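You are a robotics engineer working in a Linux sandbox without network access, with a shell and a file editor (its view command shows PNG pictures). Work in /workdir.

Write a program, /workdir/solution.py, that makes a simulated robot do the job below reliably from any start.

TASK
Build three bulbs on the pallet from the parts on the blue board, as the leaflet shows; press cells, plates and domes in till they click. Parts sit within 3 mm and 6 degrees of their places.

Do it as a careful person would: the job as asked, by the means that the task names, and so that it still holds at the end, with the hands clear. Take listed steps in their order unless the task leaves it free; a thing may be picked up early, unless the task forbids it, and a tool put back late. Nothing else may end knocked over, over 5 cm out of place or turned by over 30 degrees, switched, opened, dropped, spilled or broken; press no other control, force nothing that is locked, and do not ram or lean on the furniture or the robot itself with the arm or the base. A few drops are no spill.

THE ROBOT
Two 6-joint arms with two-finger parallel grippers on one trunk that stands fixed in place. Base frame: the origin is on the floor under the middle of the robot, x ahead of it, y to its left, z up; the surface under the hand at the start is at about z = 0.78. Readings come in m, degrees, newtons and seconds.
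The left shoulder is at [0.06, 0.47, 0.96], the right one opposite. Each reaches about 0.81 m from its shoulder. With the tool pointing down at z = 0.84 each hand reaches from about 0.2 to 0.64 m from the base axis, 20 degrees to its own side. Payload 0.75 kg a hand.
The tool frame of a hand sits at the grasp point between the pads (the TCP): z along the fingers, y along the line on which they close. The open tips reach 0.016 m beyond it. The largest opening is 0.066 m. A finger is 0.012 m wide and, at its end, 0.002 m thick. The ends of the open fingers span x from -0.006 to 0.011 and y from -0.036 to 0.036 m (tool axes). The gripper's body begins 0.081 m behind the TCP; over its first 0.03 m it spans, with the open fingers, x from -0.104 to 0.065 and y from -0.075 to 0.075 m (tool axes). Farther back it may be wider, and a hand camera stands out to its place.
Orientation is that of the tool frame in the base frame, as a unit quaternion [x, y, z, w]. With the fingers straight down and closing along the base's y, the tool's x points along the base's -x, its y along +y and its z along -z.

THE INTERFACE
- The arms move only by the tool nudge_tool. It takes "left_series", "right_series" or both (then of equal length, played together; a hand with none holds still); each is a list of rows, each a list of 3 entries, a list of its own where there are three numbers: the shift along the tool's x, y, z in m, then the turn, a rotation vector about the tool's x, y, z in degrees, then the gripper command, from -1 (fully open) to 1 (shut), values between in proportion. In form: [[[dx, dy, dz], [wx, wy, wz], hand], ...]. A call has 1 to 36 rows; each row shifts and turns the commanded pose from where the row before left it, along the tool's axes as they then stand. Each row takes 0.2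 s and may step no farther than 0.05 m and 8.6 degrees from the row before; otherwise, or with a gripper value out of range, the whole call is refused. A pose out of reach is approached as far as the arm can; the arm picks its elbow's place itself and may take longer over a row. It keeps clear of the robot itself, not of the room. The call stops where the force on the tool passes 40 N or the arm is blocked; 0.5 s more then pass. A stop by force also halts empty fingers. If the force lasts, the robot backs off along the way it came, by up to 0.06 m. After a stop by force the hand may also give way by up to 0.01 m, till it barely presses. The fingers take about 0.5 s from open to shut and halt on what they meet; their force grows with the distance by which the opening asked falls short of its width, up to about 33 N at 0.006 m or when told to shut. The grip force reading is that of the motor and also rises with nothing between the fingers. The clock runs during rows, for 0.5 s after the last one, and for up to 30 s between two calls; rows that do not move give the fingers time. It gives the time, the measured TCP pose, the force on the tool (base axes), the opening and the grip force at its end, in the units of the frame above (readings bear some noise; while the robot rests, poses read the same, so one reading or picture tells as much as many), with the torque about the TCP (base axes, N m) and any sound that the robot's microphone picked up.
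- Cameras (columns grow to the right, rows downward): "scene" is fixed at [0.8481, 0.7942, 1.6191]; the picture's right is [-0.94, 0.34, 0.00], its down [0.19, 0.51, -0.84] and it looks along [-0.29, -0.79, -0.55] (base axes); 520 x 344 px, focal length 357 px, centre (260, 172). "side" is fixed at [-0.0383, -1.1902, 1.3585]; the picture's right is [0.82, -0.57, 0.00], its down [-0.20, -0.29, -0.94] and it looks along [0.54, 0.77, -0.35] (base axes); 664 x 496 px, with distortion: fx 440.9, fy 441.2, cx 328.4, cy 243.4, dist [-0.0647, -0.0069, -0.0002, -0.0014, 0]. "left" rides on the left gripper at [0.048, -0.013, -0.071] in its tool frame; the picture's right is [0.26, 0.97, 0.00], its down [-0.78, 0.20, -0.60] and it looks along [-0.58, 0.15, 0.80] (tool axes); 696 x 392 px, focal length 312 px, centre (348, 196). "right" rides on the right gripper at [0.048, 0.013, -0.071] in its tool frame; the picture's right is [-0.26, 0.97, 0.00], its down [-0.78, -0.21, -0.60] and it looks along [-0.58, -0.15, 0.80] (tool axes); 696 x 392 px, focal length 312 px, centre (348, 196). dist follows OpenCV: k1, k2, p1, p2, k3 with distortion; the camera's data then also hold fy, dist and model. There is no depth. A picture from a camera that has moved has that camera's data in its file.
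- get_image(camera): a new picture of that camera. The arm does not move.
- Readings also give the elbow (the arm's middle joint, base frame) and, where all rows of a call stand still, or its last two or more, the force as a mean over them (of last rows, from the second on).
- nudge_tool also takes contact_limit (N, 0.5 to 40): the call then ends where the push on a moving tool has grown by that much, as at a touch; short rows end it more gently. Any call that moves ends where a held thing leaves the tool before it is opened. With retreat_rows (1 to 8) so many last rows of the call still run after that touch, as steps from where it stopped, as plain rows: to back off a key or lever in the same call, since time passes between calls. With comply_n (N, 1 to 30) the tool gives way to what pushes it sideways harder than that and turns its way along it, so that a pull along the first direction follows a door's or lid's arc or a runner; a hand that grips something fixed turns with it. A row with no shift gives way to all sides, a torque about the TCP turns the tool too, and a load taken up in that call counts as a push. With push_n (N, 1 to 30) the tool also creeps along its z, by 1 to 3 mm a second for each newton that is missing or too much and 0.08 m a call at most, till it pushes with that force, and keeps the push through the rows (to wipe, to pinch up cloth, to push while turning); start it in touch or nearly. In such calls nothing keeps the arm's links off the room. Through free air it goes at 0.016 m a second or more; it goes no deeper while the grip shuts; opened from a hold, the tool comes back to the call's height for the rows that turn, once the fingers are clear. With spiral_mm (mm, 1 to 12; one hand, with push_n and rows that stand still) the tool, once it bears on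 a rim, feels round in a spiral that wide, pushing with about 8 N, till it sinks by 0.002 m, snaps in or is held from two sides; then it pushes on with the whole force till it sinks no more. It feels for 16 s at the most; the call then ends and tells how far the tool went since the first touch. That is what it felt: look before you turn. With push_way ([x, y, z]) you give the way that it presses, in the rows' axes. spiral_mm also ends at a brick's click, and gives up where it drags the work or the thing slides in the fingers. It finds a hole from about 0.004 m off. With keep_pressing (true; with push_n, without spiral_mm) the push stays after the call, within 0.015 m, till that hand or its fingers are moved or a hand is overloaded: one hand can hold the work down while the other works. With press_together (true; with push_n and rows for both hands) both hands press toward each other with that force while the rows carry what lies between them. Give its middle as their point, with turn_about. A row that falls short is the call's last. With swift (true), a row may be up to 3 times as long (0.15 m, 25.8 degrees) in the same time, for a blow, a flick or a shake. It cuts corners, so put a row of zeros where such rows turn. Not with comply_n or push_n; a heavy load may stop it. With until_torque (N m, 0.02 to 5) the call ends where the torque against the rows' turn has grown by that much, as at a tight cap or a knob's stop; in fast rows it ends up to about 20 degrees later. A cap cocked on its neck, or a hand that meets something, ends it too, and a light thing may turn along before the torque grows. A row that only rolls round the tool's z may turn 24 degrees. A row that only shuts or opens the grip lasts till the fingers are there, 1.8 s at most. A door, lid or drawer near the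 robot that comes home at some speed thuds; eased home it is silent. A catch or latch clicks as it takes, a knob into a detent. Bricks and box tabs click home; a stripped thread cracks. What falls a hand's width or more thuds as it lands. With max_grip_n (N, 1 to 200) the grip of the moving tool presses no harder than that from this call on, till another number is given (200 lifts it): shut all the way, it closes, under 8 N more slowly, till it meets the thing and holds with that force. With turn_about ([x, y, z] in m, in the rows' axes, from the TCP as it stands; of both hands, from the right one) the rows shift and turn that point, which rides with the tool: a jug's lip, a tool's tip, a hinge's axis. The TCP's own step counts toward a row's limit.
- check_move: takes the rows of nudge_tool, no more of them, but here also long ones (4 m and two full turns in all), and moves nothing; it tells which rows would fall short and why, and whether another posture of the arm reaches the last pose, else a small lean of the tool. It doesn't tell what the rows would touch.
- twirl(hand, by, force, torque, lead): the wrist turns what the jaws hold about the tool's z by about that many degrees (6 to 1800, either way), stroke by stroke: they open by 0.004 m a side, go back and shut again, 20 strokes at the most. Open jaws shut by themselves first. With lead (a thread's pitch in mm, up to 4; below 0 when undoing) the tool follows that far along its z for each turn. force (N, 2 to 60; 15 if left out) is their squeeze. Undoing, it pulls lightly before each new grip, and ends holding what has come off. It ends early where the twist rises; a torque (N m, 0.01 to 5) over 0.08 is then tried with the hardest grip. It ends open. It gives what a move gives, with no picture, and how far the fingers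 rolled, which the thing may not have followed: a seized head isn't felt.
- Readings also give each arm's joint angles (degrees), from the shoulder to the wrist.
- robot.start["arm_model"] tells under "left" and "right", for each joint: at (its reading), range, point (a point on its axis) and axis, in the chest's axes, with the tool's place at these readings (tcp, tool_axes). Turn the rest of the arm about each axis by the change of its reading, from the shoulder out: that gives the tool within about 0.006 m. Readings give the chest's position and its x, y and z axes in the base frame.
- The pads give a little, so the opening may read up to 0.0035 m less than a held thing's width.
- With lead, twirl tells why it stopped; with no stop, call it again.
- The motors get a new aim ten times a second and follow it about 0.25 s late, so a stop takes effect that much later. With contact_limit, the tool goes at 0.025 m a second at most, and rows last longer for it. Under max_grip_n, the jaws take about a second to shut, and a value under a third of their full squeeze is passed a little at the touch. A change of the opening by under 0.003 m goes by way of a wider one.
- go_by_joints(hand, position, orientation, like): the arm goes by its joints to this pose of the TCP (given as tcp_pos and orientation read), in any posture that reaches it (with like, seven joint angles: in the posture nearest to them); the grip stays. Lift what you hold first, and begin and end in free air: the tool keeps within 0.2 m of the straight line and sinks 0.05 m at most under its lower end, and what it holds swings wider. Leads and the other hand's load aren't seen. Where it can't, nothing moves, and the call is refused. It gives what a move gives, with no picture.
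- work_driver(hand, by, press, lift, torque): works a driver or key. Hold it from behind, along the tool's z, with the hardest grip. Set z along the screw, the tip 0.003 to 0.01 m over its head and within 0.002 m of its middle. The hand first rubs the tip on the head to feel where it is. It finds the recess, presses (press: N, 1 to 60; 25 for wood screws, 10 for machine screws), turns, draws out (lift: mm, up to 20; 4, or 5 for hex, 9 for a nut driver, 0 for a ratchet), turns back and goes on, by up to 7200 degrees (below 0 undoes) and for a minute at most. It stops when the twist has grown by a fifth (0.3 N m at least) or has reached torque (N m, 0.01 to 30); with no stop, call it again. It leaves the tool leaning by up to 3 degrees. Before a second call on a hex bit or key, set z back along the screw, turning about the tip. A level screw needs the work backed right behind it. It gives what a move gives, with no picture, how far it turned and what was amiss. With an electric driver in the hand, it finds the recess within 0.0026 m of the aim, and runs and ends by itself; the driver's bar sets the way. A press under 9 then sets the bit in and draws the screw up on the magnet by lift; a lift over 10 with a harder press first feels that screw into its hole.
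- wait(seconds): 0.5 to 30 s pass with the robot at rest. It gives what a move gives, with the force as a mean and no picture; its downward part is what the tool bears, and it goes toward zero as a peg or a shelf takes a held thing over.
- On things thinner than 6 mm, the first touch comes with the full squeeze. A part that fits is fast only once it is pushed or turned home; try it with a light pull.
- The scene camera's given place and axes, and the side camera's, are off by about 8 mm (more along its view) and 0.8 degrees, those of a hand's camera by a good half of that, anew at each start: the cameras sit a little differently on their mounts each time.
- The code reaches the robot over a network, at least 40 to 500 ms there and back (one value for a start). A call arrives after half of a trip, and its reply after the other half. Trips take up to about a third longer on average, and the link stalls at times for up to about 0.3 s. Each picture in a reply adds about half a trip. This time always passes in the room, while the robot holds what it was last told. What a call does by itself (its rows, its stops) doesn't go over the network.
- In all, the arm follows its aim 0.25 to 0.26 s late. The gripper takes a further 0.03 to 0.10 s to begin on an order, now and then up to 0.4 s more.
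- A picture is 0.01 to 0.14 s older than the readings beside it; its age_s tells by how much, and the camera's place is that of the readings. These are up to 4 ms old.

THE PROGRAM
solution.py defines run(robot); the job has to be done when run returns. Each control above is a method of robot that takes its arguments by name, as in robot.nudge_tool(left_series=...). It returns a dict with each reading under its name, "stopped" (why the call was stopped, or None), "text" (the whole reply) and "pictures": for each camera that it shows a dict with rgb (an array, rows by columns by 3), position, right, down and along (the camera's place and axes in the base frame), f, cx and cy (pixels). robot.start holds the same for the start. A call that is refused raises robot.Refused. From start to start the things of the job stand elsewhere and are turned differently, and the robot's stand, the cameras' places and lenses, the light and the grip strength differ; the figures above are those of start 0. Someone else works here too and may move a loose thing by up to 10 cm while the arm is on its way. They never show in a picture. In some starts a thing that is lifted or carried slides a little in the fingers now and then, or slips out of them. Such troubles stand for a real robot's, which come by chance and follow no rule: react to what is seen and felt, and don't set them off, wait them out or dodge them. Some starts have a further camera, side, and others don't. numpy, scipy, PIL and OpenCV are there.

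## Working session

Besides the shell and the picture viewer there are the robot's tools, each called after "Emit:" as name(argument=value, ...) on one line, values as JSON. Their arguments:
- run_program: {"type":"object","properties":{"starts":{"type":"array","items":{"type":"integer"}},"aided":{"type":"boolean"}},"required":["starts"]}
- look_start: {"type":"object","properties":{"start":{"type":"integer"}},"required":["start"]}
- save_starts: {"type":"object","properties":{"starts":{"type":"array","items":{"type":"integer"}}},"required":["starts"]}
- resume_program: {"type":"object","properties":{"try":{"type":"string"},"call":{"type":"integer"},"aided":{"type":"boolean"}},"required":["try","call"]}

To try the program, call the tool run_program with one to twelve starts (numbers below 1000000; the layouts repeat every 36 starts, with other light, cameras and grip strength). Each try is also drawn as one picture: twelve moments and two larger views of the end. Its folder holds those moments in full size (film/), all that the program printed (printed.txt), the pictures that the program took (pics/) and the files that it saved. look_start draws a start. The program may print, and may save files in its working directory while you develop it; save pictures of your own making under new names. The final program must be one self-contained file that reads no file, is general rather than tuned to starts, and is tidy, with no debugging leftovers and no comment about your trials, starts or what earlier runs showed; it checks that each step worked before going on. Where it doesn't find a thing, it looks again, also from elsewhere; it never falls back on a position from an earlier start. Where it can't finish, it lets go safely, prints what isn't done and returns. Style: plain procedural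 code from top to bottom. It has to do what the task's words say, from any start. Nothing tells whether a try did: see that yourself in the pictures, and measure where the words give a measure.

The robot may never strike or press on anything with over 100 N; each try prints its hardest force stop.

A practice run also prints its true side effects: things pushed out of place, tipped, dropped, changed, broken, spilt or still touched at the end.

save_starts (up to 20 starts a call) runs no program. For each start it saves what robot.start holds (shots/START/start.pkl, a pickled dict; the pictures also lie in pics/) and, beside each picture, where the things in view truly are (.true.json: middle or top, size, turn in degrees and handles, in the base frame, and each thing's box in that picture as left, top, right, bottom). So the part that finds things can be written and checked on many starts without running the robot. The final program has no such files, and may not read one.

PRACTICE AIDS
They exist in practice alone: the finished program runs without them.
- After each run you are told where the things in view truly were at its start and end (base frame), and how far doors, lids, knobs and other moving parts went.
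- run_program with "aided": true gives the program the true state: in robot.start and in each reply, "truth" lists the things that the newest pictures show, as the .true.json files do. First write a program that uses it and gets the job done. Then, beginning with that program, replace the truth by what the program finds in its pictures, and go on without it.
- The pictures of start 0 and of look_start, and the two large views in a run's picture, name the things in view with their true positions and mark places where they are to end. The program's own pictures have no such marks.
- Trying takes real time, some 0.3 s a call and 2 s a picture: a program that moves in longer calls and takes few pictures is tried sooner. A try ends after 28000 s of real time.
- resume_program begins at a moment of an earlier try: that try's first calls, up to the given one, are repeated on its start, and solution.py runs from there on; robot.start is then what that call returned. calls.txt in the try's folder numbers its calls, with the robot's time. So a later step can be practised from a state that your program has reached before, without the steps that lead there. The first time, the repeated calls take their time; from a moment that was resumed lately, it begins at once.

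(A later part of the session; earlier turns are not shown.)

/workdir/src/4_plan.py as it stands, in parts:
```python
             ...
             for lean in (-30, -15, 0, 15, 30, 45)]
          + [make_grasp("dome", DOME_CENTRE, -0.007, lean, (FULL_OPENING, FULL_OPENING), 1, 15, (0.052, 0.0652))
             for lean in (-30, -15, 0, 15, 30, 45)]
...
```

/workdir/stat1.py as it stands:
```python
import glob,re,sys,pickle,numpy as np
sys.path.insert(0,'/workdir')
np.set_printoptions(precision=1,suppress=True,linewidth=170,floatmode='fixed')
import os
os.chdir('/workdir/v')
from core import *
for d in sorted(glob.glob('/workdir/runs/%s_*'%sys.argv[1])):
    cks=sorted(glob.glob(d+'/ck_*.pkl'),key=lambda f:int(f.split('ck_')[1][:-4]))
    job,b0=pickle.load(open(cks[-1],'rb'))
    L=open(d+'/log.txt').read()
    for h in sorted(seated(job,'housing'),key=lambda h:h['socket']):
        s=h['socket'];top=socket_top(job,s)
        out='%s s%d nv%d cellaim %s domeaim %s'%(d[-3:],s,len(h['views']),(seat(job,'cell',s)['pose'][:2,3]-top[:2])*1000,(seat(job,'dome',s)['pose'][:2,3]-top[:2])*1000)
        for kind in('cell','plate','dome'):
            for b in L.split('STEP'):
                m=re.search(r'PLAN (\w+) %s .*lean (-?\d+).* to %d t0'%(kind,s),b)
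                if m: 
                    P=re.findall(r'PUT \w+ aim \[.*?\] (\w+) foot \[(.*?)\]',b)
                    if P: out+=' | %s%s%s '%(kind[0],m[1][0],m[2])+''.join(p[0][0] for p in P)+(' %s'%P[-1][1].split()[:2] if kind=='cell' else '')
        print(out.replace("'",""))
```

```bash
cd /workdir; ls runs | grep ^037; for d in runs/037_*; do echo "== $d"; grep -cE "PLAN" $d/log.txt; grep -E "REACH|SURVEY|picked False|PUT .* False|PRESS .* False|MISSED|NEW|stopped: [^N]|STRAIGHTEN" $d/log.txt | cut -c1-170; done
```

```text
037_start181
037_start190
037_start193
037_start195
037_start196
037_start197
037_start198
037_start199
037_start200
037_start201
037_start203
== runs/037_start181
17
      NEW white housing [ -4.0 187.0 810.0] tilt 73 yaw 24.0
  SURVEY from pic 38
      call 175 nudge_tool {} stopped: stopped in row 7 (left hand): the held thing left the tool; the commanded pose is now the measured one heard: None
  picked False
  SURVEY from pic 59
      NEW white housing [ 10.0 204.0 811.0] tilt 73 yaw 24.0
      NEW white housing [-23.0 -85.0 824.0] tilt 0 yaw -89.0
      NEW white housing [-59.0 -81.0 811.0] tilt 73 yaw -94.0
  picked False
  SURVEY from pic 84
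      NEW white housing [   2.0 -291.0  824.0] tilt 0 yaw 50.0
== runs/037_start190
14
      NEW white housing [-30.0 241.0 824.0] tilt 0 yaw 76.0
      NEW wired cell [-89.0 243.0 825.0] tilt 0 yaw 126.0
  PUT cell aim [0.0 0.0] False foot [ 2.4 -0.1 21.3] open 17.1
  PUT cell aim [0.0 0.0] False foot [-0.8  0.6 21.7] open 16.8
== runs/037_start193
15
      NEW white housing [-93.0 239.0 824.0] tilt 0 yaw 81.0
  PUT cell aim [0.0 0.0] False foot [-0.6 -0.8 17.9] open 17.0
      call 249 nudge_tool {} stopped: stopped in row 2 (right hand): the held thing left the tool; the commanded pose is now the measured one heard: None
  picked False
  SURVEY from pic 53
      NEW wired cell [-128.0  129.0  817.0] tilt 0 yaw -8.0
      call 451 nudge_tool {} stopped: stopped in row 12 (right hand): the held thing left the tool; the commanded pose is now the measured one heard: thud
  SURVEY from pic 93
      NEW opal dome [  14.0 -162.0  814.0] tilt 12 yaw 117.0
== runs/037_start195
13
      NEW wired cell [-15.0 145.0 825.0] tilt 0 yaw 1.0
  PUT cell aim [0.0 0.0] False foot [-1.2  0.0 17.6] open 16.6
== runs/037_start196
15
      NEW white housing [-89.0 242.0 824.0] tilt 0 yaw 119.0
      NEW white housing [ 17.0 239.0 811.0] tilt 73 yaw 98.0
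  picked False
  SURVEY from pic 40
      NEW wired cell [-87.0 239.0 825.0] tilt 0 yaw -73.0
  PUT dome aim [0.0 0.0] False foot [-2.1 -0.1  0.4] open 60.2
== runs/037_start197
16
      NEW white housing [-18.0  83.0 824.0] tilt 0 yaw -151.0
      call 351 nudge_tool {} stopped: stopped in row 4 (right hand): the held thing left the tool; the commanded pose is now the measured one heard: None
  picked False
  SURVEY from pic 68
      NEW opal dome [  84.0 -422.0  800.0] tilt 0 yaw -113.0
      call 429 nudge_tool {} stopped: stopped in row 5 (right hand): the held thing left the tool; the commanded pose is now the measured one heard: None
  picked False
  SURVEY from pic 92
      NEW opal dome [ 125.0 -278.0  807.0] tilt 15 yaw 14.0
== runs/037_start198
13
      NEW white housing [-92.0 241.0 824.0] tilt 0 yaw -105.0
== runs/037_start199
14
      NEW white housing [-18.0 138.0 824.0] tilt 0 yaw -98.0
      call 376 nudge_tool {} stopped: stopped in row 5 (right hand): the held thing left the tool; the commanded pose is now the measured one heard: None
  picked False
  SURVEY from pic 70
== runs/037_start200
14
      NEW white housing [-20.0  83.0 824.0] tilt 0 yaw -125.0
== runs/037_start201
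12
  PUT dome aim [0.0 0.0] False foot [-0.8 -3.3  0.7] open 61.0
  PUT dome aim [0.0 0.0] False foot [-2.3 -2.5 -1.9] open 61.2
  PUT dome aim [1.5 0.0] False foot [-0.5 -2.1 -1.9] open 61.2
  PUT dome aim [-0.8  1.3] False foot [-2.0 -0.2 -2.4] open 61.0
  PUT dome aim [0.0 0.0] False foot [-0.5 -3.3  0.4] open 60.2
== runs/037_start203
14
  SURVEY from pic 29
      NEW wired cell [-90.0  23.0 825.0] tilt 0 yaw -69.0
      call 423 nudge_tool {} stopped: stopped in row 6 (right hand): the held thing left the tool; the commanded pose is now the measured one heard: None
  picked False
  SURVEY from pic 96
```

```bash
cd /workdir && python3 stat1.py 037; python3 stat3.py 037 housing cell plate dome | tail -30
```

```text
181 s0 nv3 cellaim [0.0 0.0] domeaim [0.0 0.0] | cl15 T [-0.9, -0.2] | pl15 T | dr30 T
181 s1 nv3 cellaim [0.0 0.0] domeaim [0.0 0.0] | cr30 T [-0.9, -0.9] | pr15 T | dr15 T
181 s2 nv3 cellaim [0.0 0.0] domeaim [0.0 0.0] | cr15 T [-0.9, -0.6] | pr0 T | dr0 T
190 s0 nv3 cellaim [0.0 0.0] domeaim [0.0 0.0] | cr30 T [-0.5, -3.8] | pr0 T | dr0 T
190 s1 nv3 cellaim [0.0 0.0] domeaim [0.0 0.0] | cr30 FT [-2.3, -0.3] | pr-15 T | dr0 T
190 s2 nv3 cellaim [0.0 0.0] domeaim [0.0 0.0] | cr0 FT [-1.6, -0.6] | pr-15 T | dr0 T
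193 s0 nv3 cellaim [0.0 0.0] domeaim [0.0 0.0] | cr15 FT [-0.8, -0.9] | pr-30 T | dr15 T
193 s1 nv3 cellaim [0.0 0.0] domeaim [0.0 0.0] | cr0 T [-1.2, -0.9] | pr-15 T | dr0 T
193 s2 nv3 cellaim [0.0 0.0] domeaim [0.0 0.0] | cr0 T [-0.7, -0.7] | pr-15 T | dr0 T
195 s0 nv3 cellaim [0.0 0.0] domeaim [0.0 0.0] | cr30 T [-1.6, -0.6] | pr15 T | dr15 T
195 s1 nv3 cellaim [0.0 0.0] domeaim [0.0 0.0] | cr15 FT [-2.3, -0.3] | pr0 T | dr0 T
195 s2 nv3 cellaim [0.0 0.0] domeaim [0.0 0.0] | cr0 T [-1.5, 0.6] | pr-15 T | dr0 T
196 s0 nv3 cellaim [0.0 0.0] domeaim [0.0 0.0] | cr30 T [-0.9, -0.3] | pr15 T | dr15 T
196 s1 nv3 cellaim [0.0 0.0] domeaim [0.0 0.0] | cr0 T [-0.8, -0.9] | pr0 T | dr15 FT
196 s2 nv3 cellaim [0.0 0.0] domeaim [0.0 0.0] | cr0 T [-1.3, 1.3] | pr0 T | dr0 T
197 s0 nv3 cellaim [0.0 0.0] domeaim [0.0 0.0] | cl30 T [-0.9, 1.9] | pr-30 T | dr-30 T
197 s1 nv3 cellaim [0.0 0.0] domeaim [0.0 0.0] | cr15 T [-0.5, 0.0] | pr15 T | dr15 T
197 s2 nv3 cellaim [0.0 0.0] domeaim [0.0 0.0] | cr0 T [1.2, -0.7] | pr0 T | dr0 T
198 s0 nv3 cellaim [0.0 0.0] domeaim [0.0 0.0] | cr15 T [-1.0, -1.6] | pr15 T | dr15 T
198 s1 nv3 cellaim [0.0 0.0] domeaim [0.0 0.0] | cr0 T [-1.5, -1.1] | pr0 T | dr0 T
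198 s2 nv3 cellaim [0.0 0.0] domeaim [0.0 0.0] | cr0 T [-2.2, -1.2] | pr-15 T | dr-15 T
199 s0 nv3 cellaim [0.0 0.0] domeaim [0.0 0.0] | cl30 T [-0.6, 5.3] | pr15 T | dr15 T
199 s1 nv3 cellaim [0.0 0.0] domeaim [0.0 0.0] | cr0 T [-0.0, -1.0] | pr0 T | dr0 T
199 s2 nv3 cellaim [0.0 0.0] domeaim [0.0 0.0] | cr0 T [-1.5, -0.9] | pr-15 T | dr0 T
200 s0 nv3 cellaim [0.0 0.0] domeaim [0.0 0.0] | cl30 T [-0.5, 1.0] | pr30 T | dr-30 T
200 s1 nv3 cellaim [0.0 0.0] domeaim [0.0 0.0] | cr15 T [-1.7, -1.4] | pr-15 T | dr-15 T
200 s2 nv3 cellaim [0.0 0.0] domeaim [0.0 0.0] | cr0 T [-0.7, -0.7] | pr0 T | dr0 T
201 s0 nv3 cellaim [0.0 0.0] domeaim [0.0 0.0] | cl15 T [-1.0, 0.1] | pl30 T | dr30 FFFFT
201 s1 nv3 cellaim [0.0 0.0] domeaim [0.0 0.0] | cl30 T [-1.8, 0.4] | pr15 T | dr15 FT
201 s2 nv3 cellaim [0.0 0.0] domeaim [0.0 0.0] | cr15 T [-1.1, -0.6] | pr0 T | dr0 T
203 s0 nv3 cellaim [0.0 0.0] domeaim [0.0 0.0] | cl15 T [-1.6, 1.3] | pl30 T | dr30 T
203 s1 nv6 cellaim [0.0 0.0] domeaim [0.0 0.0] | cl30 T [-1.6, 0.6] | pr15 T | dr15 T
203 s2 nv3 cellaim [0.0 0.0] domeaim [0.0 0.0] | cr0 T [-1.3, -0.4] | pr0 T | dr0 T
housing 33 (facing, y, up) fit err mean [0.4 0.2 2.0] sd [0.9 0.9 7.0]  prior err mean [0.6 0.2 2.8] sd [1.4 1.3 7.3]
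cell 33 (facing, y, up) fit err mean [0.3 0.3 0.5] sd [1.1 0.6 0.9]  prior err mean [0.1 0.3 0.9] sd [1.2 0.5 1.2]
plate 33 (facing, y, up) fit err mean [0.1 0.0 1.1] sd [0.6 0.6 0.5]  prior err mean [ 0.1 -0.2  1.1] sd [0.7 0.6 1.5]
dome 33 (facing, y, up) fit err mean [-0.6  0.3  0.9] sd [1.1 0.7 0.7]  prior err mean [-1.3  0.2  1.9] sd [1.2 0.8 0.9]
```

```bash
cd /workdir && X="trace|bear " W=190 ./lg 037_start197 338 356; echo ......; X="trace|bear " W=190 ./lg 037_start197 416 432; echo ......;  X="trace|bear " W=190 ./lg 037_start199 363 378; echo ......; X="trace|bear " W=190 ./lg 037_start203 410 425; echo .....; X="trace|bear " W=190 ./lg 037_start193 434 455
```

```text
STEP call 344 t 754 cpu 47
  PLAN right dome w66 lean 30 h8 cost 2.2 from [  79.0 -409.7  785.4] t8 to 0 t0 wrist [421.2 -34.7  50.9 122.0] [533.9   1.6  45.0  -3.0]
    arrive r [ 1.4  0.7 -4.4 -0.6  0.3 -0.3] bias [ 0.4 -0.2 -0.3 -0.4 -0.6  1.4]
    look pic 67 call 346 marks (16, 18) shift [ 0.0 -0.2  0.0]
    refit dome True merit 0.90 moved [-0.2  0.0  0.1  0.1 -0.6 -0.0] foot [  78.8 -409.7  785.5] err [-1.6  1.7  1.6] tilt 8.2/7 foot 778
    settle True 3 calls miss [-0.1  0.0 -1.4 -0.4 -0.3  0.3] z 801.1
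    grip 54.9
      call 351 nudge_tool {} stopped: stopped in row 4 (right hand): the held thing left the tool; the commanded pose is now the measured one heard: None
  picked False
STEP call 353 t 774 cpu 47
  SURVEY from pic 68
    arrive r [-1.4  1.9 -6.3  1.2  0.3  1.2] bias [-0.6 -2.1  0.9  0.8 -1.8 -0.5]
    arrive l [ 0.1  1.1  2.3 -0.0 -0.6  0.1] bias [-0.6 -1.1  1.5 -0.1 -1.4 -0.7]
      NEW opal dome [  84.0 -422.0  800.0] tilt 0 yaw -113.0
    arrive l [ 1.5 -0.6 -1.9 -0.3  0.1 -0.1] bias [-0.4 -0.8  1.6 -0.4 -1.8 -0.4]
    arrive l [-1.7 -0.8  0.2  0.0  0.2 -0.3] bias [-0.8 -0.8  1.6 -0.4 -1.5 -0.5]
    arrive l [ 0.7  4.4  4.4 -0.1 -1.0  0.9] bias [-0.3 -1.7  2.0 -0.2 -1.9 -0.9]
    arrive l [ 2.2 -1.5 -1.2  0.0 -0.0 -0.3] bias [-0.4 -1.1  1.2 -0.1 -1.8 -0.7]
    arrive l [ 1.4 -0.9 -0.4  0.1  0.1 -0.5] bias [-0.3 -0.7  0.8 -0.1 -1.6 -0.1]
    arrive l [ 0.8 -2.1  0.8 -0.2 -0.1  0.6] bias [-0.3 -0.4  0.3 -0.1 -1.6 -0.7]
    arrive l [-1.3  2.3  1.8 -0.2  0.3 -0.1] bias [-0.1 -0.9  0.7 -0.5 -1.5 -0.4]
    arrive l [ 1.1 -1.4  0.2 -0.1 -0.2 -0.1] bias [-0.2 -0.7  0.3 -0.3 -1.5 -0.3]
    arrive l [-1.5  1.5 -0.7  0.1 -0.2  0.3] bias [-0.4 -1.3  1.4 -0.0 -2.1 -0.7]
    arrive l [-1.1 -2.8 -4.3 -0.3  1.1  0.1] bias [-0.8 -0.8  1.8 -0.2 -1.8 -1.3]
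    arrive r [-0.6  1.8  6.0 -1.0 -2.1 -0.3] bias [ 0.6 -2.2 -0.2 -1.2 -1.1  0.8]
    arrive r [-2.0  2.1 -4.0  0.0  0.1  0.2] bias [ 0.9 -2.1  0.4 -1.1 -1.7  0.9]
    arrive r [-3.6 -0.3 -2.9 -0.2  0.6 -0.7] bias [ 1.1 -2.1  1.1 -0.7 -1.7  1.8]
    arrive r [ 2.7 -1.6  6.3  0.7 -0.8 -0.1] bias [ 0.6 -2.5  0.4 -0.5 -1.6  1.4]
    arrive r [-3.2  1.9 -4.5 -0.2  1.0 -0.0] bias [ 1.1 -2.2  1.1 -0.2 -1.6  1.9]
    arrive r [ 1.3 -6.3  5.7  1.0 -1.2  0.2] bias [-0.2 -2.5  1.2  0.4 -1.9  0.5]
    arrive r [ 0.3  0.5  0.4 -0.2  0.4  0.2] bias [-0.1 -2.1  0.6  0.3 -1.4  0.3]
    arrive r [ 1.4  0.7 -1.9  0.2  0.1 -0.4] bias [-0.2 -1.7  0.6  0.6 -1.6  0.6]
    arrive r [-4.7  0.3 -2.0  0.3  0.1  0.2] bias [-0.5 -2.5  2.2  0.8 -2.3  0.2]
    arrive r [ 2.8 -3.2 -1.0  0.1  0.2  0.3] bias [-0.8 -1.7  1.5  0.6 -2.3 -0.4]
  pallet [-0.3  0.0] yaw -0.02
    onseat dome 0 views 6 merit 0.44 True [-0.5 -0.4 -1.9] tilt 0.9 
    onseat dome 1 views 6 merit 0.43 True [-0.8  0.3 -2.2] tilt 1.8 
    onseat dome 2 views 6 merit 0.39 True [-1.7 -0.0 -2.8] tilt 3.4 
stock d [ 112 -281] t8 m0.92 | d [  81 -421] t10 m0.91 | d [ -98 -372] t14 m0.88
......
STEP call 421 t 916 cpu 53
  PLAN right dome w66 lean 15 h8 cost 0.9 from [ 115.2 -280.9  789.7] t8 to 1 t0 wrist [421.5  19.3  34.1 -69.3] [526.1  -0.5  61.0   2.0]
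    arrive r [ 3.8  6.0 -4.6  1.7 -0.1  0.3] bias [-0.0 -1.0 -0.3  1.3 -1.8 -1.0]
    look pic 91 call 423 marks (41, 47) shift [-0.1 -0.1  0.0]
    refit dome True merit 0.89 moved [-0.1 -0.1  0.2  1.1 -1.4  0.2] foot [ 115.1 -281.0  789.8] err [-2.3 -0.2  1.8] tilt 9.8/0 foot 788
    settle True 4 calls miss [ 0.1 -0.5 -0.5  0.6 -1.0  0.0] z 804.7
    grip 59.2
      call 429 nudge_tool {} stopped: stopped in row 5 (right hand): the held thing left the tool; the commanded pose is now the measured one heard: None
  picked False
STEP call 431 t 939 cpu 54
  SURVEY from pic 92
    arrive r [-4.9 -1.0 -6.9 -0.8  0.6 -1.2] bias [ 0.9 -2.5  1.1  0.2 -2.4  1.9]
    arrive l [-1.3 -2.8 -0.2  0.0 -0.4 -0.8] bias [-1.2 -1.4  2.2 -0.4 -1.9 -0.9]
      NEW opal dome [ 125.0 -278.0  807.0] tilt 15 yaw 14.0
    arrive l [ 5.3  3.5  0.4  0.1 -0.1  1.4] bias [-0.2 -0.5  1.1 -0.4 -1.6 -1.3]
    arrive l [-0.4 -2.0 -2.6 -0.1 -0.4 -1.1] bias [-0.6 -0.7  1.8 -0.4 -2.4 -0.5]
    arrive l [ 1.8  3.3  4.9  0.0 -0.4  1.1] bias [-0.1 -0.7  0.8 -0.3 -1.6 -1.0]
    arrive l [ 0.5 -2.3 -0.6 -0.6  0.1 -0.4] bias [-0.1 -0.5  0.7 -0.8 -1.9 -0.6]
    arrive l [ 1.5 -0.6 -1.1  0.5 -0.3 -0.4] bias [-0.3 -0.1  0.5 -0.2 -1.8 -0.4]
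    arrive l [-2.2 -0.3  4.2 -0.2 -0.3 -0.0] bias [-0.6 -0.6  0.4 -0.2 -1.6 -0.6]
    arrive l [-2.3 -1.4 -3.4 -0.3  0.9  0.5] bias [-0.7 -0.4  1.0 -0.4 -1.4 -1.2]
    arrive r [ 9.4 -0.4 -2.2 -1.4 -2.3  0.9] bias [ 1.1 -1.4 -0.1 -2.4 -1.8  0.8]
    arrive r [-0.7 -0.2 -0.1 -0.2  0.2 -0.7] bias [ 1.1 -1.3 -0.3 -2.3 -1.5  1.5]
    arrive r [-1.1 -1.4  6.8  1.1  0.0  1.0] bias [ 0.9 -2.4  0.2 -1.7 -1.7  0.4]
    arrive r [-2.4  0.4 -0.4  0.1  0.4 -0.8] bias [ 0.9 -2.5  0.8 -1.2 -1.8  1.4]
    arrive r [-2.0  5.0 -6.0 -0.7 -0.1  0.4] bias [ 1.9 -1.6  0.9 -1.5 -2.4  2.0]
    arrive r [ 1.0 -3.9  8.3  1.3  0.1 -0.4] bias [ 0.9 -2.3  0.2 -0.6 -1.6  1.5]
    arrive r [-1.6 -0.2  0.5  0.6  0.1  0.4] bias [ 0.7 -2.5  0.6 -0.2 -1.7  0.9]
    arrive r [ 2.1 -0.1  2.7  0.5 -0.6 -0.4] bias [ 0.4 -2.5  0.2  0.2 -1.8  1.0]
    arrive r [ 0.7  2.8 -8.4 -1.8  0.3  0.5] bias [ 2.4 -1.3  1.1 -1.0 -2.5  2.3]
    arrive r [-4.4 -1.8  3.8  1.6 -0.3 -0.9] bias [ 0.9 -2.4  1.3  0.3 -2.1  1.6]
    arrive r [-3.0 -6.3  5.8  0.8 -0.5 -0.1] bias [-0.2 -2.5  1.6  0.7 -1.9  0.6]
    arrive r [ 0.0  0.5 -0.2 -0.2 -0.1 -0.0] bias [-0.0 -2.5  1.9  0.6 -2.2  0.6]
    arrive r [ 2.6  1.2 -3.2  1.0  0.9  0.2] bias [ 0.2 -1.3  1.8  1.0 -2.0  0.7]
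  pallet [-0.1  0.0] yaw 0.01
    onseat dome 1 views 6 merit 0.49 True [-3.1 -0.9 -2.9] tilt 6.3 
    onseat dome 2 views 6 merit 0.45 True [-1.8  0.6 -2.5] tilt 2.9 
stock d [ 124 -278] t9 m0.94 | d [  81 -420] t8 m0.93
......
STEP call 368 t 703 cpu 64
  PLAN right dome w66 lean 0 h8 cost 0.1 from [ -36.0 -395.5  786.8] t3 to 1 t0 wrist [301.0   5.3  39.2  -2.6] [517.7   0.0  75.4   0.0]
    arrive r [-0.8  1.2 -6.8  0.6  0.2 -0.1] bias [-0.3 -0.1  0.4  0.5 -2.0 -0.6]
    look pic 69 call 370 marks (29, 31) shift [-0.1 -0.1  0.0]
    refit dome True merit 0.86 moved [ 0.1  0.1  0.6 -0.5 -0.7 -0.1] foot [ -36.0 -395.4  787.4] err [-0.7  2.7  2.7] tilt 3.3/10 foot 778
    settle True 4 calls miss [-0.3 -0.8 -0.2 -0.0  0.2 -0.1] z 802.6
    grip 60.7
      call 376 nudge_tool {} stopped: stopped in row 5 (right hand): the held thing left the tool; the commanded pose is now the measured one heard: None
  picked False
STEP call 378 t 721 cpu 64
  SURVEY from pic 70
    arrive r [-2.7 -0.7 -1.9 -0.8  0.7 -0.5] bias [ 0.7 -1.3 -0.3 -0.5 -1.1  0.9]
    arrive l [ 2.7 -1.3 -0.4 -0.1  0.1 -0.4] bias [-0.5 -0.1  1.0 -0.1 -1.6 -0.3]
    arrive l [-0.2  1.6  3.0 -0.2 -0.6  1.2] bias [-0.1 -0.6  0.9 -0.2 -1.6 -1.1]
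    arrive l [-1.3 -0.5 -0.8  0.7  0.5 -0.4] bias [-0.7 -0.2  0.9  0.1 -1.1 -1.2]
    arrive l [ 0.5  1.2  1.2 -0.6 -1.0 -0.4] bias [-0.3 -1.0  1.6 -0.2 -2.1 -0.2]
    arrive l [ 0.9 -4.8  0.8  0.9  0.2  0.7] bias [-1.0  0.4  0.3  0.1 -1.4 -1.6]
    arrive l [-2.2  9.1  7.0 -1.1 -0.5 -0.1] bias [ 0.1 -2.0  2.5 -0.4 -2.5 -0.7]
    arrive l [ 5.7 -8.0  1.2  0.3 -0.5  0.1] bias [ 0.2 -0.1 -0.1  0.2 -1.6 -0.7]
    arrive l [-0.9  0.9  0.9 -0.4 -0.1 -0.6] bias [ 0.2 -0.7  0.5  0.0 -2.2 -0.0]
    arrive l [-4.1 -2.4 -3.8  0.1  1.3  0.5] bias [-0.5 -0.5  1.2  0.0 -1.6 -1.1]
    arrive r [ 9.0 -5.1 -1.1 -1.1 -0.8 -0.3] bias [ 0.0 -0.8 -0.7 -1.9 -0.5  0.2]
    arrive r [-2.6  4.0 -2.0  0.4  0.2  0.2] bias [ 0.4 -0.7 -0.5 -1.4 -1.0  0.4]
    arrive r [-0.6 -2.0  2.7 -0.1  0.2 -0.8] bias [ 0.1 -1.0 -0.5 -1.2 -0.6  1.0]
    arrive r [ 0.5  1.8 -2.8 -0.1 -0.4  0.9] bias [ 0.5 -0.9 -0.1 -1.6 -1.3  0.4]
    arrive r [-1.2  1.6 -0.2  0.3  0.4 -0.7] bias [ 0.5 -0.9 -0.1 -1.0 -1.3  1.1]
    arrive r [ 0.1  0.7 -0.4 -0.1 -0.2  0.3] bias [ 0.8 -0.9  0.0 -1.2 -1.5  1.1]
    arrive r [-0.9 -3.8 12.0  0.9 -1.2  0.1] bias [-0.0 -1.9 -0.8 -0.5 -0.7  0.3]
    arrive r [-0.2  1.2 -6.3 -0.2  0.6  0.0] bias [ 0.4 -1.5  0.1 -0.6 -1.4  0.8]
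    arrive r [-1.6 -0.7  6.6  0.3 -0.7 -0.2] bias [-0.0 -2.3 -0.2 -0.2 -1.0  0.6]
    arrive r [ 3.5  1.2 -6.7  0.2  0.6  0.5] bias [ 0.5 -1.3  0.4 -0.1 -2.0  0.7]
    arrive r [-4.7  0.3 -0.6  1.1 -0.6 -0.3] bias [-1.0 -1.7  0.8  0.8 -1.9 -0.6]
    arrive r [ 1.4  2.4  3.0  0.2 -0.4  0.5] bias [-0.8 -1.9  0.5  1.3 -1.4 -0.9]
  pallet [-0.1  0.1] yaw -0.00
    onseat dome 1 views 6 merit 0.41 True [ 0.2 -0.1 -1.3] tilt 4.0 
    onseat dome 2 views 6 merit 0.50 False [-1.2 -1.3 -4.4] tilt 7.9 
stock d [ -36 -396] t4 m0.89 | d [  62 -322] t0 m0.84
......
STEP call 414 t 970 cpu 90
  PLAN right dome w66 lean 0 h8 cost 0.4 from [ -77.7 -404.8  787.0] t4 to 2 t0 wrist [242.3   5.6  32.8  -3.6] [526.7  -0.0  76.9   0.7]
    arrive r [ -6.8   5.1 -10.9   1.0   1.5   0.1] bias [ 0.4  0.4  0.7  1.2 -2.5  0.0]
    look pic 95 call 416 marks (61, 62) shift [-0.2  0.1  0.0]
    refit dome True merit 0.93 moved [-0.1 -0.6 -0.7 -1.2  0.3 -0.0] foot [ -77.8 -405.4  786.3] err [-0.7  2.0  2.6] tilt 3.2/8 foot 779
    settle True 5 calls miss [ 0.6  1.2 -0.8 -0.7  0.2 -0.1] z 802.1
    grip 59.8
      call 423 nudge_tool {} stopped: stopped in row 6 (right hand): the held thing left the tool; the commanded pose is now the measured one heard: None
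  picked False
STEP call 425 t 995 cpu 90
  SURVEY from pic 96
    arrive r [-4.7 -2.1  0.4 -0.4  0.2 -0.4] bias [ 0.8 -1.6  0.8  0.5 -1.8  1.0]
    arrive l [-0.4 -2.0  1.0 -0.3 -0.4 -0.3] bias [-0.0 -0.4  0.6 -0.4 -1.4  0.4]
    arrive l [-0.9  1.0 -3.1  0.4  0.8  0.4] bias [-0.5 -0.2  1.0  0.1 -1.3 -0.4]
    arrive l [ 4.1  1.0  3.5 -0.3 -0.4  0.4] bias [ 0.2  0.1 -0.0  0.1 -1.1 -0.0]
    arrive l [-1.7 -1.6  8.1 -0.4 -1.0 -0.4] bias [ 0.1 -0.8 -0.1 -0.2 -1.0  0.2]
    arrive l [ 0.1  2.6 -5.3  0.9  0.3  0.4] bias [ 0.2 -0.5  0.7  0.1 -1.2 -0.1]
    arrive l [-2.2 -2.1  5.5 -0.5 -0.5  0.1] bias [-0.1 -1.1  0.4 -0.1 -1.0 -0.4]
    arrive l [ 1.4  0.5 -3.5  0.0  0.4 -0.1] bias [ 0.2 -0.6  0.5 -0.2 -1.2 -0.1]
    arrive l [ 0.9  0.4 -0.7  0.2 -0.2 -0.3] bias [ 0.2 -0.5  0.5 -0.0 -1.2  0.3]
    arrive l [-0.2  2.0  5.7 -0.4 -0.1  0.3] bias [ 0.3 -1.2  0.3 -0.1 -0.8  0.2]
    arrive l [ 2.3 -0.1 -6.7 -0.1  1.1  0.3] bias [ 0.3 -0.1  0.9 -0.2 -1.4 -0.1]
    arrive r [ 7.3 -2.6  5.7 -0.1 -1.6  0.1] bias [ 0.6 -1.6 -0.3 -1.1 -1.2  0.3]
    arrive r [-1.0  0.3 -3.2 -0.5  0.3 -0.5] bias [ 0.7 -1.2 -0.1 -0.9 -1.1  1.0]
    arrive r [-1.6  1.4 -2.4  0.1 -0.2  0.2] bias [ 1.0 -1.2  0.4 -1.1 -1.8  1.2]
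    arrive r [ 0.0  1.8  4.7  1.0  0.4 -0.2] bias [ 0.7 -1.3 -0.4 -0.1 -1.3  1.1]
    arrive r [-0.4 -0.9 -1.7 -0.0  0.0  0.2] bias [ 0.6 -1.4  0.1 -0.2 -1.6  0.8]
    arrive r [-2.3  1.0 -1.8 -0.5  0.4  0.2] bias [ 1.1 -1.2  0.3 -0.2 -1.4  1.1]
    arrive r [-2.7 -4.4  7.9  0.7 -0.9 -0.4] bias [ 0.4 -2.5  1.0  0.2 -1.6  0.8]
    arrive r [-0.2  2.3 -2.4 -0.1  0.5  0.2] bias [ 0.7 -2.0  0.9  0.3 -1.4  0.9]
    arrive r [ 1.6  2.6 -5.1  0.1  0.2  0.3] bias [ 1.1 -1.6  1.5  0.5 -2.4  1.0]
    arrive r [-2.0 -1.8  5.9  0.3  0.1 -0.5] bias [ 0.4 -1.8  0.6  0.7 -1.1  0.8]
    arrive r [-1.7  1.0 -5.0  0.5  0.6  0.2] bias [ 0.3 -1.7  1.5  1.1 -1.5  0.4]
  pallet [-0.1  0.1] yaw -0.04
    onseat dome 2 views 6 merit 0.46 True [-0.7 -0.5 -2.0] tilt 1.4 
stock d [ -76 -406] t4 m0.93
.....
STEP call 441 t 836 cpu 51
  PLAN right dome w66 lean 0 h8 cost 0.0 from [ -55.6 -405.9  785.4] t1 to 2 t0 wrist [309.7   2.2  40.4  -0.2] [447.9  -0.0  67.1   4.5]
    arrive r [-0.7 -1.4 -8.0  0.6  1.1 -0.1] bias [-0.4  0.4  0.1  0.7 -1.0 -0.7]
    look pic 91 call 443 marks (34, 35) shift [0.0 0.1 0.0]
    refit dome True merit 0.88 moved [-0.3  0.4  0.9 -0.5 -0.1 -0.0] foot [ -55.9 -405.5  786.4] err [-0.1  2.2  2.7] tilt 1.0/8 foot 778
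    settle True 4 calls miss [ 0.1 -0.3  0.2  0.4  0.5 -0.1] z 801.1
    grip 61.0
    look pic 92 call 450 marks (25, 30) shift [ 0.1  0.3 -0.0]
    hold pic 92 merit 0.56 seen 64 open 61.0 moved [-0.8 -0.1  0.6 -0.0 -0.1  0.0] err [0.5 1.5 1.5] tilt 1.3/9 foot 817
  picked True
      call 451 nudge_tool {} stopped: stopped in row 12 (right hand): the held thing left the tool; the commanded pose is now the measured one heard: thud
    arrive r [ 66.0 192.1 -20.1   0.0  -2.5  27.5] bias [-0.4  0.3  0.2  0.8 -1.3 -0.9]
STEP call 453 t 858 cpu 52
  SURVEY from pic 93
    arrive r [-1.4 -0.8 -4.5  0.0  0.7 -0.1] bias [-0.4  1.4  0.7  0.6 -1.3 -1.0]
    arrive l [-1.4 -0.8 -1.5 -0.1 -0.2 -0.5] bias [-0.3 -0.8  1.9 -0.3 -1.9  0.1]
      NEW opal dome [  14.0 -162.0  814.0] tilt 12 yaw 117.0
    arrive l [-1.5 -1.0  0.9 -0.2  0.1 -0.1] bias [-0.4 -1.0  1.8 -0.5 -1.6 -0.1]
    arrive l [ 5.8  0.3  1.9  0.1 -0.7  0.8] bias [-0.2 -0.5  1.0  0.1 -1.9 -0.6]
    arrive l [0.3 0.2 0.1 0.1 0.0 0.2] bias [-0.1 -0.5  1.0  0.1 -1.8 -0.8]
    arrive l [-3.2  0.4  5.0 -0.5  0.1 -0.6] bias [-0.3 -1.3  1.2 -0.1 -1.6 -0.3]
    arrive l [ 0.1 -0.8 -2.9 -0.1  0.2  0.3] bias [-0.2 -1.3  1.7 -0.4 -2.2 -0.4]
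    arrive l [ 2.2 -2.2  0.0  0.4 -0.3 -0.1] bias [-0.2 -0.5  0.8  0.0 -1.8 -0.3]
    arrive l [-2.7  0.7  3.9 -0.5  0.0 -0.3] bias [-0.2 -1.3  1.2 -0.3 -1.8 -0.1]
    arrive l [ 5.5  3.5  1.7 -0.0 -0.3  1.2] bias [ 0.3 -2.1  2.3  0.0 -2.0 -0.7]
    arrive l [ 5.1 -3.1  0.1 -0.3  0.5 -0.8] bias [-0.3 -0.7  1.3 -0.2 -1.9 -0.4]
    arrive r [-0.3 -3.7 18.3  2.4 -0.9 -0.3] bias [-0.9 -0.9  0.5  1.2 -1.2 -1.2]
    arrive r [ 0.6 -0.3 -4.1 -0.3  0.5  0.4] bias [-1.0 -0.5  0.8  1.3 -1.4 -1.7]
    arrive r [ 2.0 -1.4 -1.7 -0.5  0.3 -0.6] bias [-1.6 -0.1  0.8  1.2 -1.3 -1.6]
    arrive r [-1.5  3.4 -0.1 -0.5  0.2  0.6] bias [-0.7  0.3  0.4  0.9 -0.9 -1.2]
    arrive r [ 1.7 -0.9 -0.1 -0.1 -0.1  0.3] bias [-0.8  0.4  0.2  0.7 -1.0 -1.6]
    arrive r [ 0.4 -1.2 -3.8 -0.2  0.8  0.0] bias [-1.2  1.0  0.7  0.7 -1.2 -2.1]
    arrive r [ 0.7  6.9  4.1 -0.9 -0.3 -0.4] bias [ 0.1  0.5  0.4  0.3 -1.1 -0.3]
    arrive r [ 3.8  1.9 -3.2  0.5  1.5  0.4] bias [ 2.5  0.4  0.9 -0.4 -1.9  2.5]
    arrive r [ -3.0 -11.9  -0.2   1.0   0.6  -0.9] bias [-0.9  1.3  0.3 -0.2 -1.4 -0.1]
    arrive r [-0.4  0.8  2.7 -0.0 -0.3  0.2] bias [-0.9  1.0  0.1 -0.2 -1.2 -0.3]
    arrive r [-2.1  2.7  5.1  0.2 -0.3  0.1] bias [-0.8  0.2  0.3  0.1 -0.9 -0.2]
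  pallet [-0.3  0.2] yaw -0.04
    onseat dome 2 views 6 merit 0.50 False [-1.1 -0.8 -4.5] tilt 7.6 
stock d [  13 -162] t12 m0.85
```

```bash
cd /workdir && for r in 034 035 037; do for d in runs/${r}_*; do awk -v d=$d '/PLAN/{p=($3=="dome");l=$6; h=$2} p&&/settle/&&!s{st=$0} p&&/ grip /{g=$2; s=1} p&&/hold pic/&&!o{o=$9} p&&/picked/{print d,h,"lean",l,"grip",g,"open",o,$2, substr(st,20,70); s=0;o="";g="";p=0}' $d/log.txt; done; done | cut -c6-
```

```text
034_start109 right lean 30 grip 61.4 open 61.4 True alls miss [ 1.2  0.2  0.3  0.5  0.5 -0.1] z 803.9
034_start109 right lean 15 grip 60.7 open 60.5 True alls miss [-0.1 -0.4  0.1 -0.3  0.5 -0.1] z 810.7
034_start109 right lean 0 grip 60.4 open 60.4 True alls miss [ 0.0  0.9  0.1  0.2 -0.3 -0.1] z 796.7
034_start111 right lean 15 grip 60.1 open 60.1 True alls miss [-0.4 -0.3 -0.5 -0.0 -0.0 -0.1] z 811.2
034_start111 right lean 30 grip 59.8 open 59.8 True alls miss [-0.7 -0.6 -1.3  0.6  0.4  0.2] z 802.2
034_start111 right lean 0 grip 60.1 open 60.1 True alls miss [ 0.3 -1.0 -0.8 -1.0  0.6 -0.2] z 803.0
034_start115 right lean 45 grip 60.8 open 60.8 True alls miss [ 0.7 -0.3 -1.2 -0.6  0.3 -0.2] z 806.8
034_start115 right lean 30 grip 60.7 open 60.7 True alls miss [ 0.1 -0.2 -0.8  0.4  0.6  0.1] z 795.7
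034_start115 right lean 15 grip 60.0 open 60.0 True alls miss [-0.4 -0.9 -1.0 -0.2  0.3 -0.3] z 811.8
034_start116 right lean 45 grip 59.7 open 59.4 True alls miss [-0.5 -1.1 -0.3 -1.3  0.2 -0.9] z 805.9
034_start116 right lean 30 grip 60.0 open 60.0 True alls miss [ 0.3  0.0 -0.3  0.1  0.5 -0.2] z 810.3
034_start116 right lean -30 grip 59.8 open 60.0 True alls miss [ 0.7  0.6 -1.0 -0.5  1.5 -0.1] z 802.2
034_start130 right lean 15 grip 60.6 open 60.6 True alls miss [-0.8 -0.9 -0.1 -0.1  0.9 -0.2] z 804.1
034_start130 right lean 30 grip 60.6 open 60.6 True alls miss [-0.8  0.5 -0.3 -0.1  0.1 -0.2] z 800.5
034_start130 right lean 0 grip 61.1 open 61.1 True alls miss [ 0.8 -1.0  0.7 -0.4  0.4 -0.4] z 800.9
034_start132 right lean 15 grip 61.2 open 61.2 True alls miss [-0.6 -0.2 -0.0  0.1  0.3 -0.1] z 810.6
034_start132 right lean 0 grip 61.2 open 61.2 True alls miss [ 0.0  0.5  0.3  0.0 -0.2  0.1] z 810.9
034_start132 right lean 0 grip 60.1 open 60.1 True alls miss [ 0.6  0.1 -1.5  0.4  0.8 -0.1] z 800.7
035_start146 right lean 15 grip 60.4 open 60.4 True alls miss [ 0.3 -1.0 -1.6 -0.2  0.3 -0.5] z 805.6
035_start146 right lean 0 grip 60.6 open 60.6 True alls miss [ 0.4  0.0  0.3 -0.8  0.8 -0.4] z 808.0
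035_start146 right lean 0 grip 59.9 open 59.9 True alls miss [ 0.2 -0.2 -1.2  0.1  0.8 -0.2] z 797.9
035_start148 right lean 15 grip 60.3 open 60.3 True alls miss [ 0.8 -0.4 -0.0 -0.1 -0.0  0.0] z 808.8
035_start148 right lean 0 grip 60.3 open 60.3 True alls miss [ 0.1 -1.2  0.2  0.0 -0.7 -0.2] z 811.1
035_start148 right lean 0 grip 61.1 open 60.6 True alls miss [-1.0 -0.3  0.9 -0.2 -1.4 -0.2] z 795.6
035_start149 right lean 30 grip 59.7 open 59.7 True alls miss [-0.2 -0.6  0.3  0.3 -0.4  0.4] z 799.8
035_start149 right lean 15 grip 60.6 open 60.6 True alls miss [ 0.8  0.2  0.1  0.7 -0.1  0.3] z 798.6
035_start149 right lean 0 grip 60.0 open 60.0 True alls miss [-0.5 -0.2 -0.9 -0.1 -0.7 -0.3] z 812.0
035_start150 right lean 15 grip 61.1 open 61.1 True calls miss [-1.4 -0.7  0.2 -0.4 -0.1  0.3] z 801.0
035_start150 right lean 0 grip 60.7 open 60.7 True alls miss [-0.8  0.4 -0.5  0.5 -1.5  0.3] z 804.2
035_start150 right lean -15 grip 59.9 open 59.9 True alls miss [-0.8 -0.4 -0.2  0.2  0.1  0.2] z 807.9
035_start170 right lean 15 grip 60.1 open 60.1 True alls miss [-0.5  0.5 -1.2  0.0  0.2  0.2] z 797.3
035_start170 right lean 0 grip 60.1 open 60.1 True alls miss [-0.2  0.6 -1.4 -0.1 -0.8 -0.3] z 797.9
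035_start170 right lean 0 grip 61.1 open 61.1 True alls miss [ 0.0 -0.1 -0.0 -0.0  0.0 -0.2] z 811.1
035_start171 right lean 30 grip 59.8 open 59.8 True alls miss [-0.3  0.7 -0.6  0.6  0.2  0.6] z 801.5
035_start171 right lean 15 grip 60.5 open 60.5 True alls miss [-0.1 -0.2 -0.5 -0.3  0.8 -0.1] z 808.1
035_start171 right lean 15 grip 60.9 open 60.9 True alls miss [ 1.0 -0.6  0.7 -0.1 -0.6  0.1] z 810.0
035_start173 right lean 30 grip 59.7 open 59.7 True alls miss [ 0.2  0.6  0.0 -0.0  0.7  0.2] z 801.7
035_start173 right lean 15 grip 60.4 open 60.4 True alls miss [-0.3 -0.2 -0.4  0.0  0.2 -0.0] z 811.0
035_start173 right lean 15 grip 59.7 open 59.7 True alls miss [ 1.1 -0.2  0.4 -0.7 -0.9 -0.3] z 803.1
035_start175 right lean 30 grip 59.2 open 59.2 True alls miss [ 0.5 -0.2 -0.3  0.4  0.4  0.1] z 797.9
035_start175 right lean 15 grip 59.5 open 59.4 True alls miss [ 0.2 -0.7 -0.5 -0.2  0.7 -0.1] z 811.3
035_start175 right lean 0 grip 58.7 open  False alls miss [ 0.5 -1.1 -1.1 -0.4  0.5 -0.3] z 802.2
035_start175 right lean 0 grip 58.7 open  False alls miss [-0.9 -0.1 -1.4 -0.4  0.9  0.0] z 802.5
035_start175 right lean 0 grip 59.2 open 59.2 True alls miss [-0.3 -0.9 -1.0 -0.4 -1.0 -0.2] z 802.1
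035_start177 right lean 30 grip 59.8 open 59.8 True alls miss [-0.3 -0.9 -1.4 -0.1  0.9 -0.0] z 800.5
035_start177 right lean 15 grip 59.8 open 59.8 True alls miss [-0.1 -0.1 -0.9  0.2  0.6  0.0] z 802.4
035_start177 right lean 0 grip 60.9 open 60.9 True alls miss [ 0.4 -1.0  0.1  0.2  0.4  0.1] z 802.0
035_start178 right lean -30 grip 59.8 open 59.8 True alls miss [-1.1  0.2 -1.2  0.1  0.8  0.3] z 807.4
035_start178 right lean 30 grip 60.9 open 60.9 True alls miss [ 1.2  0.7 -0.6  0.0 -0.1 -0.0] z 800.5
035_start178 right lean 0 grip 60.5 open 60.5 True alls miss [ 0.0 -1.1 -0.7 -0.6  1.2 -0.6] z 797.2
037_start181 right lean 30 grip 59.9 open 59.7 True alls miss [ 1.3 -0.7 -1.3 -0.8  0.7 -0.4] z 805.9
037_start181 right lean 15 grip 59.9 open 59.9 True alls miss [ 1.0 -0.7 -0.5 -0.3  0.3 -0.0] z 811.7
037_start181 right lean 0 grip 59.7 open 59.7 True alls miss [-0.6  0.5 -1.5 -0.1  0.1  0.2] z 799.0
037_start190 right lean 0 grip 60.5 open 60.5 True alls miss [ 0.1 -0.2 -0.5 -0.5  0.3 -0.2] z 804.7
037_start190 right lean 0 grip 60.2 open 60.2 True alls miss [-0.1 -1.0 -0.3 -0.4  0.1 -0.3] z 804.1
037_start190 right lean 0 grip 60.5 open 60.5 True alls miss [ 0.2  0.3  0.3 -0.4 -0.2 -0.3] z 804.5
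037_start193 right lean 15 grip 59.7 open 59.7 True alls miss [-0.2  0.2 -1.2  0.3  1.3  0.3] z 805.1
037_start193 right lean 0 grip 59.7 open 59.7 True alls miss [-0.4  0.0 -0.9 -0.2  1.0  0.2] z 812.2
037_start193 right lean 0 grip 61.0 open 61.0 True alls miss [ 0.1 -0.3  0.2  0.4  0.5 -0.1] z 801.1
037_start193 right lean 0 grip 60.2 open 59.7 True alls miss [ 0.7 -0.9 -1.0  1.0 -0.7  0.1] z 811.8
037_start195 right lean 15 grip 61.1 open 60.7 True alls miss [-0.1 -0.1  0.6  0.0  0.7 -0.3] z 798.2
037_start195 right lean 0 grip 60.3 open 60.3 True alls miss [-1.0 -0.4  0.1 -1.5 -0.1 -0.3] z 797.5
037_start195 right lean 0 grip 60.3 open 60.3 True alls miss [ 0.2 -0.3 -0.3 -0.4 -0.1 -0.4] z 802.1
037_start196 right lean 15 grip 60.5 open 60.5 True alls miss [-0.6 -0.4  0.0  0.1  0.5 -0.3] z 811.1
037_start196 right lean 15 grip 60.2 open 60.2 True alls miss [ 0.7 -0.2  0.1  0.4  0.9  0.4] z 800.8
037_start196 right lean 0 grip 59.8 open 60.2 True alls miss [ 0.1 -0.8  0.2 -0.9 -1.4 -0.3] z 801.6
037_start197 right lean 30 grip 54.9 open  False alls miss [-0.1  0.0 -1.4 -0.4 -0.3  0.3] z 801.1
037_start197 right lean -30 grip 59.8 open 59.8 True alls miss [ 0.0  0.7  0.1 -0.2  1.6 -0.4] z 804.7
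037_start197 right lean 15 grip 59.2 open  False alls miss [ 0.1 -0.5 -0.5  0.6 -1.0  0.0] z 804.7
037_start197 right lean 15 grip 60.5 open 60.5 True calls miss [ 0.4 -0.1  0.9 -0.2  2.4  0.1] z 803.5
037_start197 right lean 0 grip 59.5 open 59.5 True alls miss [ 0.4  0.2 -0.5 -0.5  0.7 -0.4] z 798.2
037_start198 right lean 15 grip 59.7 open 59.7 True alls miss [-0.5  0.7 -0.3  0.3  0.1  0.2] z 812.0
037_start198 right lean 0 grip 60.5 open 60.5 True alls miss [0.3 1.2 0.7 0.1 0.2 0.1] z 796.9
037_start198 right lean -15 grip 60.1 open 60.1 True alls miss [-0.1 -0.6  0.0  0.3  0.9 -0.1] z 797.7
037_start199 right lean 15 grip 60.1 open 60.1 True alls miss [-0.3  0.1 -0.5  0.2  0.4  0.1] z 811.5
037_start199 right lean 0 grip 60.7 open  False alls miss [-0.3 -0.8 -0.2 -0.0  0.2 -0.1] z 802.6
037_start199 right lean 0 grip 60.4 open 60.4 True alls miss [-0.4 -0.8  0.6 -0.1  1.3  0.1] z 811.6
037_start199 right lean 0 grip 60.4 open 60.4 True alls miss [ 0.0 -1.0 -0.4 -1.0 -0.7 -0.8] z 803.1
037_start200 right lean -30 grip 60.4 open 60.2 True alls miss [ 0.1 -0.8  0.5 -0.7 -1.5 -0.4] z 796.2
037_start200 right lean -15 grip 60.0 open 60.0 True alls miss [-0.1 -0.4 -0.3 -0.3  0.6 -0.2] z 797.5
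037_start200 right lean 0 grip 59.6 open 59.6 True alls miss [ 0.8  0.5  0.3  0.0 -1.7 -0.0] z 797.1
037_start201 right lean 30 grip 61.2 open 61.2 True alls miss [ 0.9  0.1 -0.6  0.6 -0.4 -0.1] z 796.0
037_start201 right lean 15 grip 60.4 open 60.4 True alls miss [-0.0 -0.4 -0.6 -0.2  0.1  0.1] z 811.6
037_start201 right lean 0 grip 60.8 open 60.8 True alls miss [ 0.5 -0.3 -0.1 -0.4 -0.6 -0.2] z 811.6
037_start203 right lean 15 grip 59.8 open 59.8 True alls miss [ 0.5 -0.3 -1.0 -0.8  0.5 -0.4] z 803.1
037_start203 right lean 30 grip 60.9 open 60.9 True alls miss [ 0.4 -0.3  0.7  0.8  0.2  0.2] z 798.7
037_start203 right lean 0 grip 59.8 open  False alls miss [ 0.6  1.2 -0.8 -0.7  0.2 -0.1] z 802.1
037_start203 right lean 0 grip 60.9 open 60.9 True alls miss [-0.7 -0.3  0.5 -0.5  1.6  0.2] z 800.6
```

```bash
cd /workdir && for d in runs/034_* runs/035_* runs/037_*; do awk -v d=$d '/PLAN/{p=$2" "$3" "$5" "$6" "$7} /left the tool/{print d,p,$2,$8,$9,$NF}' $d/log.txt; done; ls runs/037_start199/ck_36* runs/037_start203/ck_41* runs/037_start197/ck_{344,421}*; cat build.sh; cat solution.py
```

```text
runs/035_start148 right housing lean 65 h42 191 row 10 thud
runs/035_start148 right plate lean 15 h9 445 row 16 thud
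runs/035_start175 right dome lean 0 h8 521 row 5 None
runs/035_start175 right dome lean 0 h8 572 row 4 None
runs/035_start178 right plate lean 0 h9 313 row 13 thud
runs/037_start181 left housing lean 65 h42 175 row 7 None
runs/037_start193 right cell lean 0 h60 249 row 2 None
runs/037_start193 right dome lean 0 h8 451 row 12 thud
runs/037_start197 right dome lean 30 h8 351 row 4 None
runs/037_start197 right dome lean 15 h8 429 row 5 None
runs/037_start199 right dome lean 0 h8 376 row 5 None
runs/037_start203 right dome lean 0 h8 423 row 6 None
runs/037_start197/ck_344.pkl
runs/037_start197/ck_421.pkl
runs/037_start199/ck_368.pkl
runs/037_start203/ck_414.pkl
#!/bin/sh
cd /workdir; python3 - <<'P'
import glob
open('core.py','w').write('\n\n\n'.join(open(f).read().strip('\n') for f in sorted(glob.glob('src/*.py')))+'\n')
P
import sys; sys.path.insert(0,'/workdir')
import dbg
def run(robot): dbg.run(robot)
```

```bash
cd /workdir && cp -r src v/src_ctx7 && sed -i 's/make_grasp("dome", DOME_CENTRE, -0.007,/make_grasp("dome", DOME_CENTRE, -0.004,/' src/4_plan.py && ./build.sh && cat > solution.py <<'E'
import sys; sys.path.insert(0,'/workdir')
import dbg
def run(robot): dbg.run(robot,resume=('037_start199',368),steps=2)
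E
```

```text
(no output)
```

Emit:
resume_program(try="037_start199", call=368, aided=true)

```text
start 199: the program ran to its end; ended at 804 s after 59 calls; force stops 0; side effects: none; picture: runs/038_start199/film.png
truly, at the start (base frame, m): white housing middle [0.479, 0.224, 0.824], turned 156.0 degrees; white housing middle [0.368, 0.251, 0.816], turned -78.0 degrees; white housing middle [0.264, 0.061, 0.824], turned -6.0 degrees; wired cell middle [0.344, -0.127, 0.825], turned 111.0 degrees; light plate middle [0.328, -0.237, 0.8], turned -65.0 degrees; opal dome middle [0.437, -0.36, 0.815], turned -90.0 degrees; wired cell middle [0.27, -0.032, 0.825], turned 113.0 degrees; light plate middle [0.533, -0.433, 0.787], turned 146.0 degrees; opal dome middle [0.437, -0.472, 0.815], turned -90.0 degrees; wired cell middle [0.579, 0.125, 0.817], turned -148.0 degrees; light plate middle [0.273, -0.449, 0.8], turned 62.0 degrees; opal dome middle [0.339, -0.548, 0.805], turned 10.0 degrees; bulb pallet middle [0.433, -0.15, 0.816], turned -90.0 degrees; blue kit board middle [0.375, -0.15, 0.796], turned -90.0 degrees; bulb leaflet middle [0.625, -0.15, 0.913], turned -90.0 degrees; empty housing middle [0.736, 0.248, 0.812], turned -35.0 degrees
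truly, at the end (base frame, m): white housing middle [0.433, -0.056, 0.849], turned 171.0 degrees; white housing middle [0.434, -0.245, 0.849], turned -129.0 degrees; white housing middle [0.433, -0.15, 0.849], turned -37.0 degrees; wired cell middle [0.435, -0.245, 0.84], turned 22.0 degrees; light plate middle [0.433, -0.056, 0.886], turned -56.0 degrees; opal dome middle [0.433, -0.056, 0.903], turned -90.0 degrees; wired cell middle [0.434, -0.149, 0.84], turned 53.0 degrees; light plate middle [0.433, -0.15, 0.886], turned 176.0 degrees; opal dome middle [0.434, -0.245, 0.903], turned -60.0 degrees; wired cell middle [0.431, -0.055, 0.84], turned 151.0 degrees; light plate middle [0.434, -0.245, 0.886], turned 91.0 degrees; opal dome middle [0.433, -0.15, 0.903], turned 71.0 degrees; battery middle [0.288, -0.78, 0.793], turned -4.0 degrees; driver board middle [0.362, -0.782, 0.786], turned to -0.0 degrees (shut 0.0, open 170.0); driver board middle [0.309, -0.8, 0.786], turned to -0.0 degrees (shut 0.0, open 170.0); green press button middle [0.646, -0.491, 0.857], slid to -0.0 (shut 0.0, open 0.005)
truly, parts that move: green press button slides from 0 (shut) to 5 (open) mm: -0 at the start, -0 to -0 on the way, -0 at the end; driver board turns from 0 (shut) to 170 (open) degrees: -0 at the start, -0 to -0 on the way, -0 at the end; driver board turns from 0 (shut) to 170 (open) degrees: -0 at the start, -0 to -0 on the way, -0 at the end; driver board turns from 0 (shut) to 170 (open) degrees: -0 at the start, -0 to -0 on the way, -0 at the end; press ram slides from 0 (shut) to 105 (open) mm: 0 at the start, 0 to 0 on the way, 0 at the end
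All three bulbs are built.
END h3 c3 p3 d3 calls 427 t 804 cpu 5 MB 205
```

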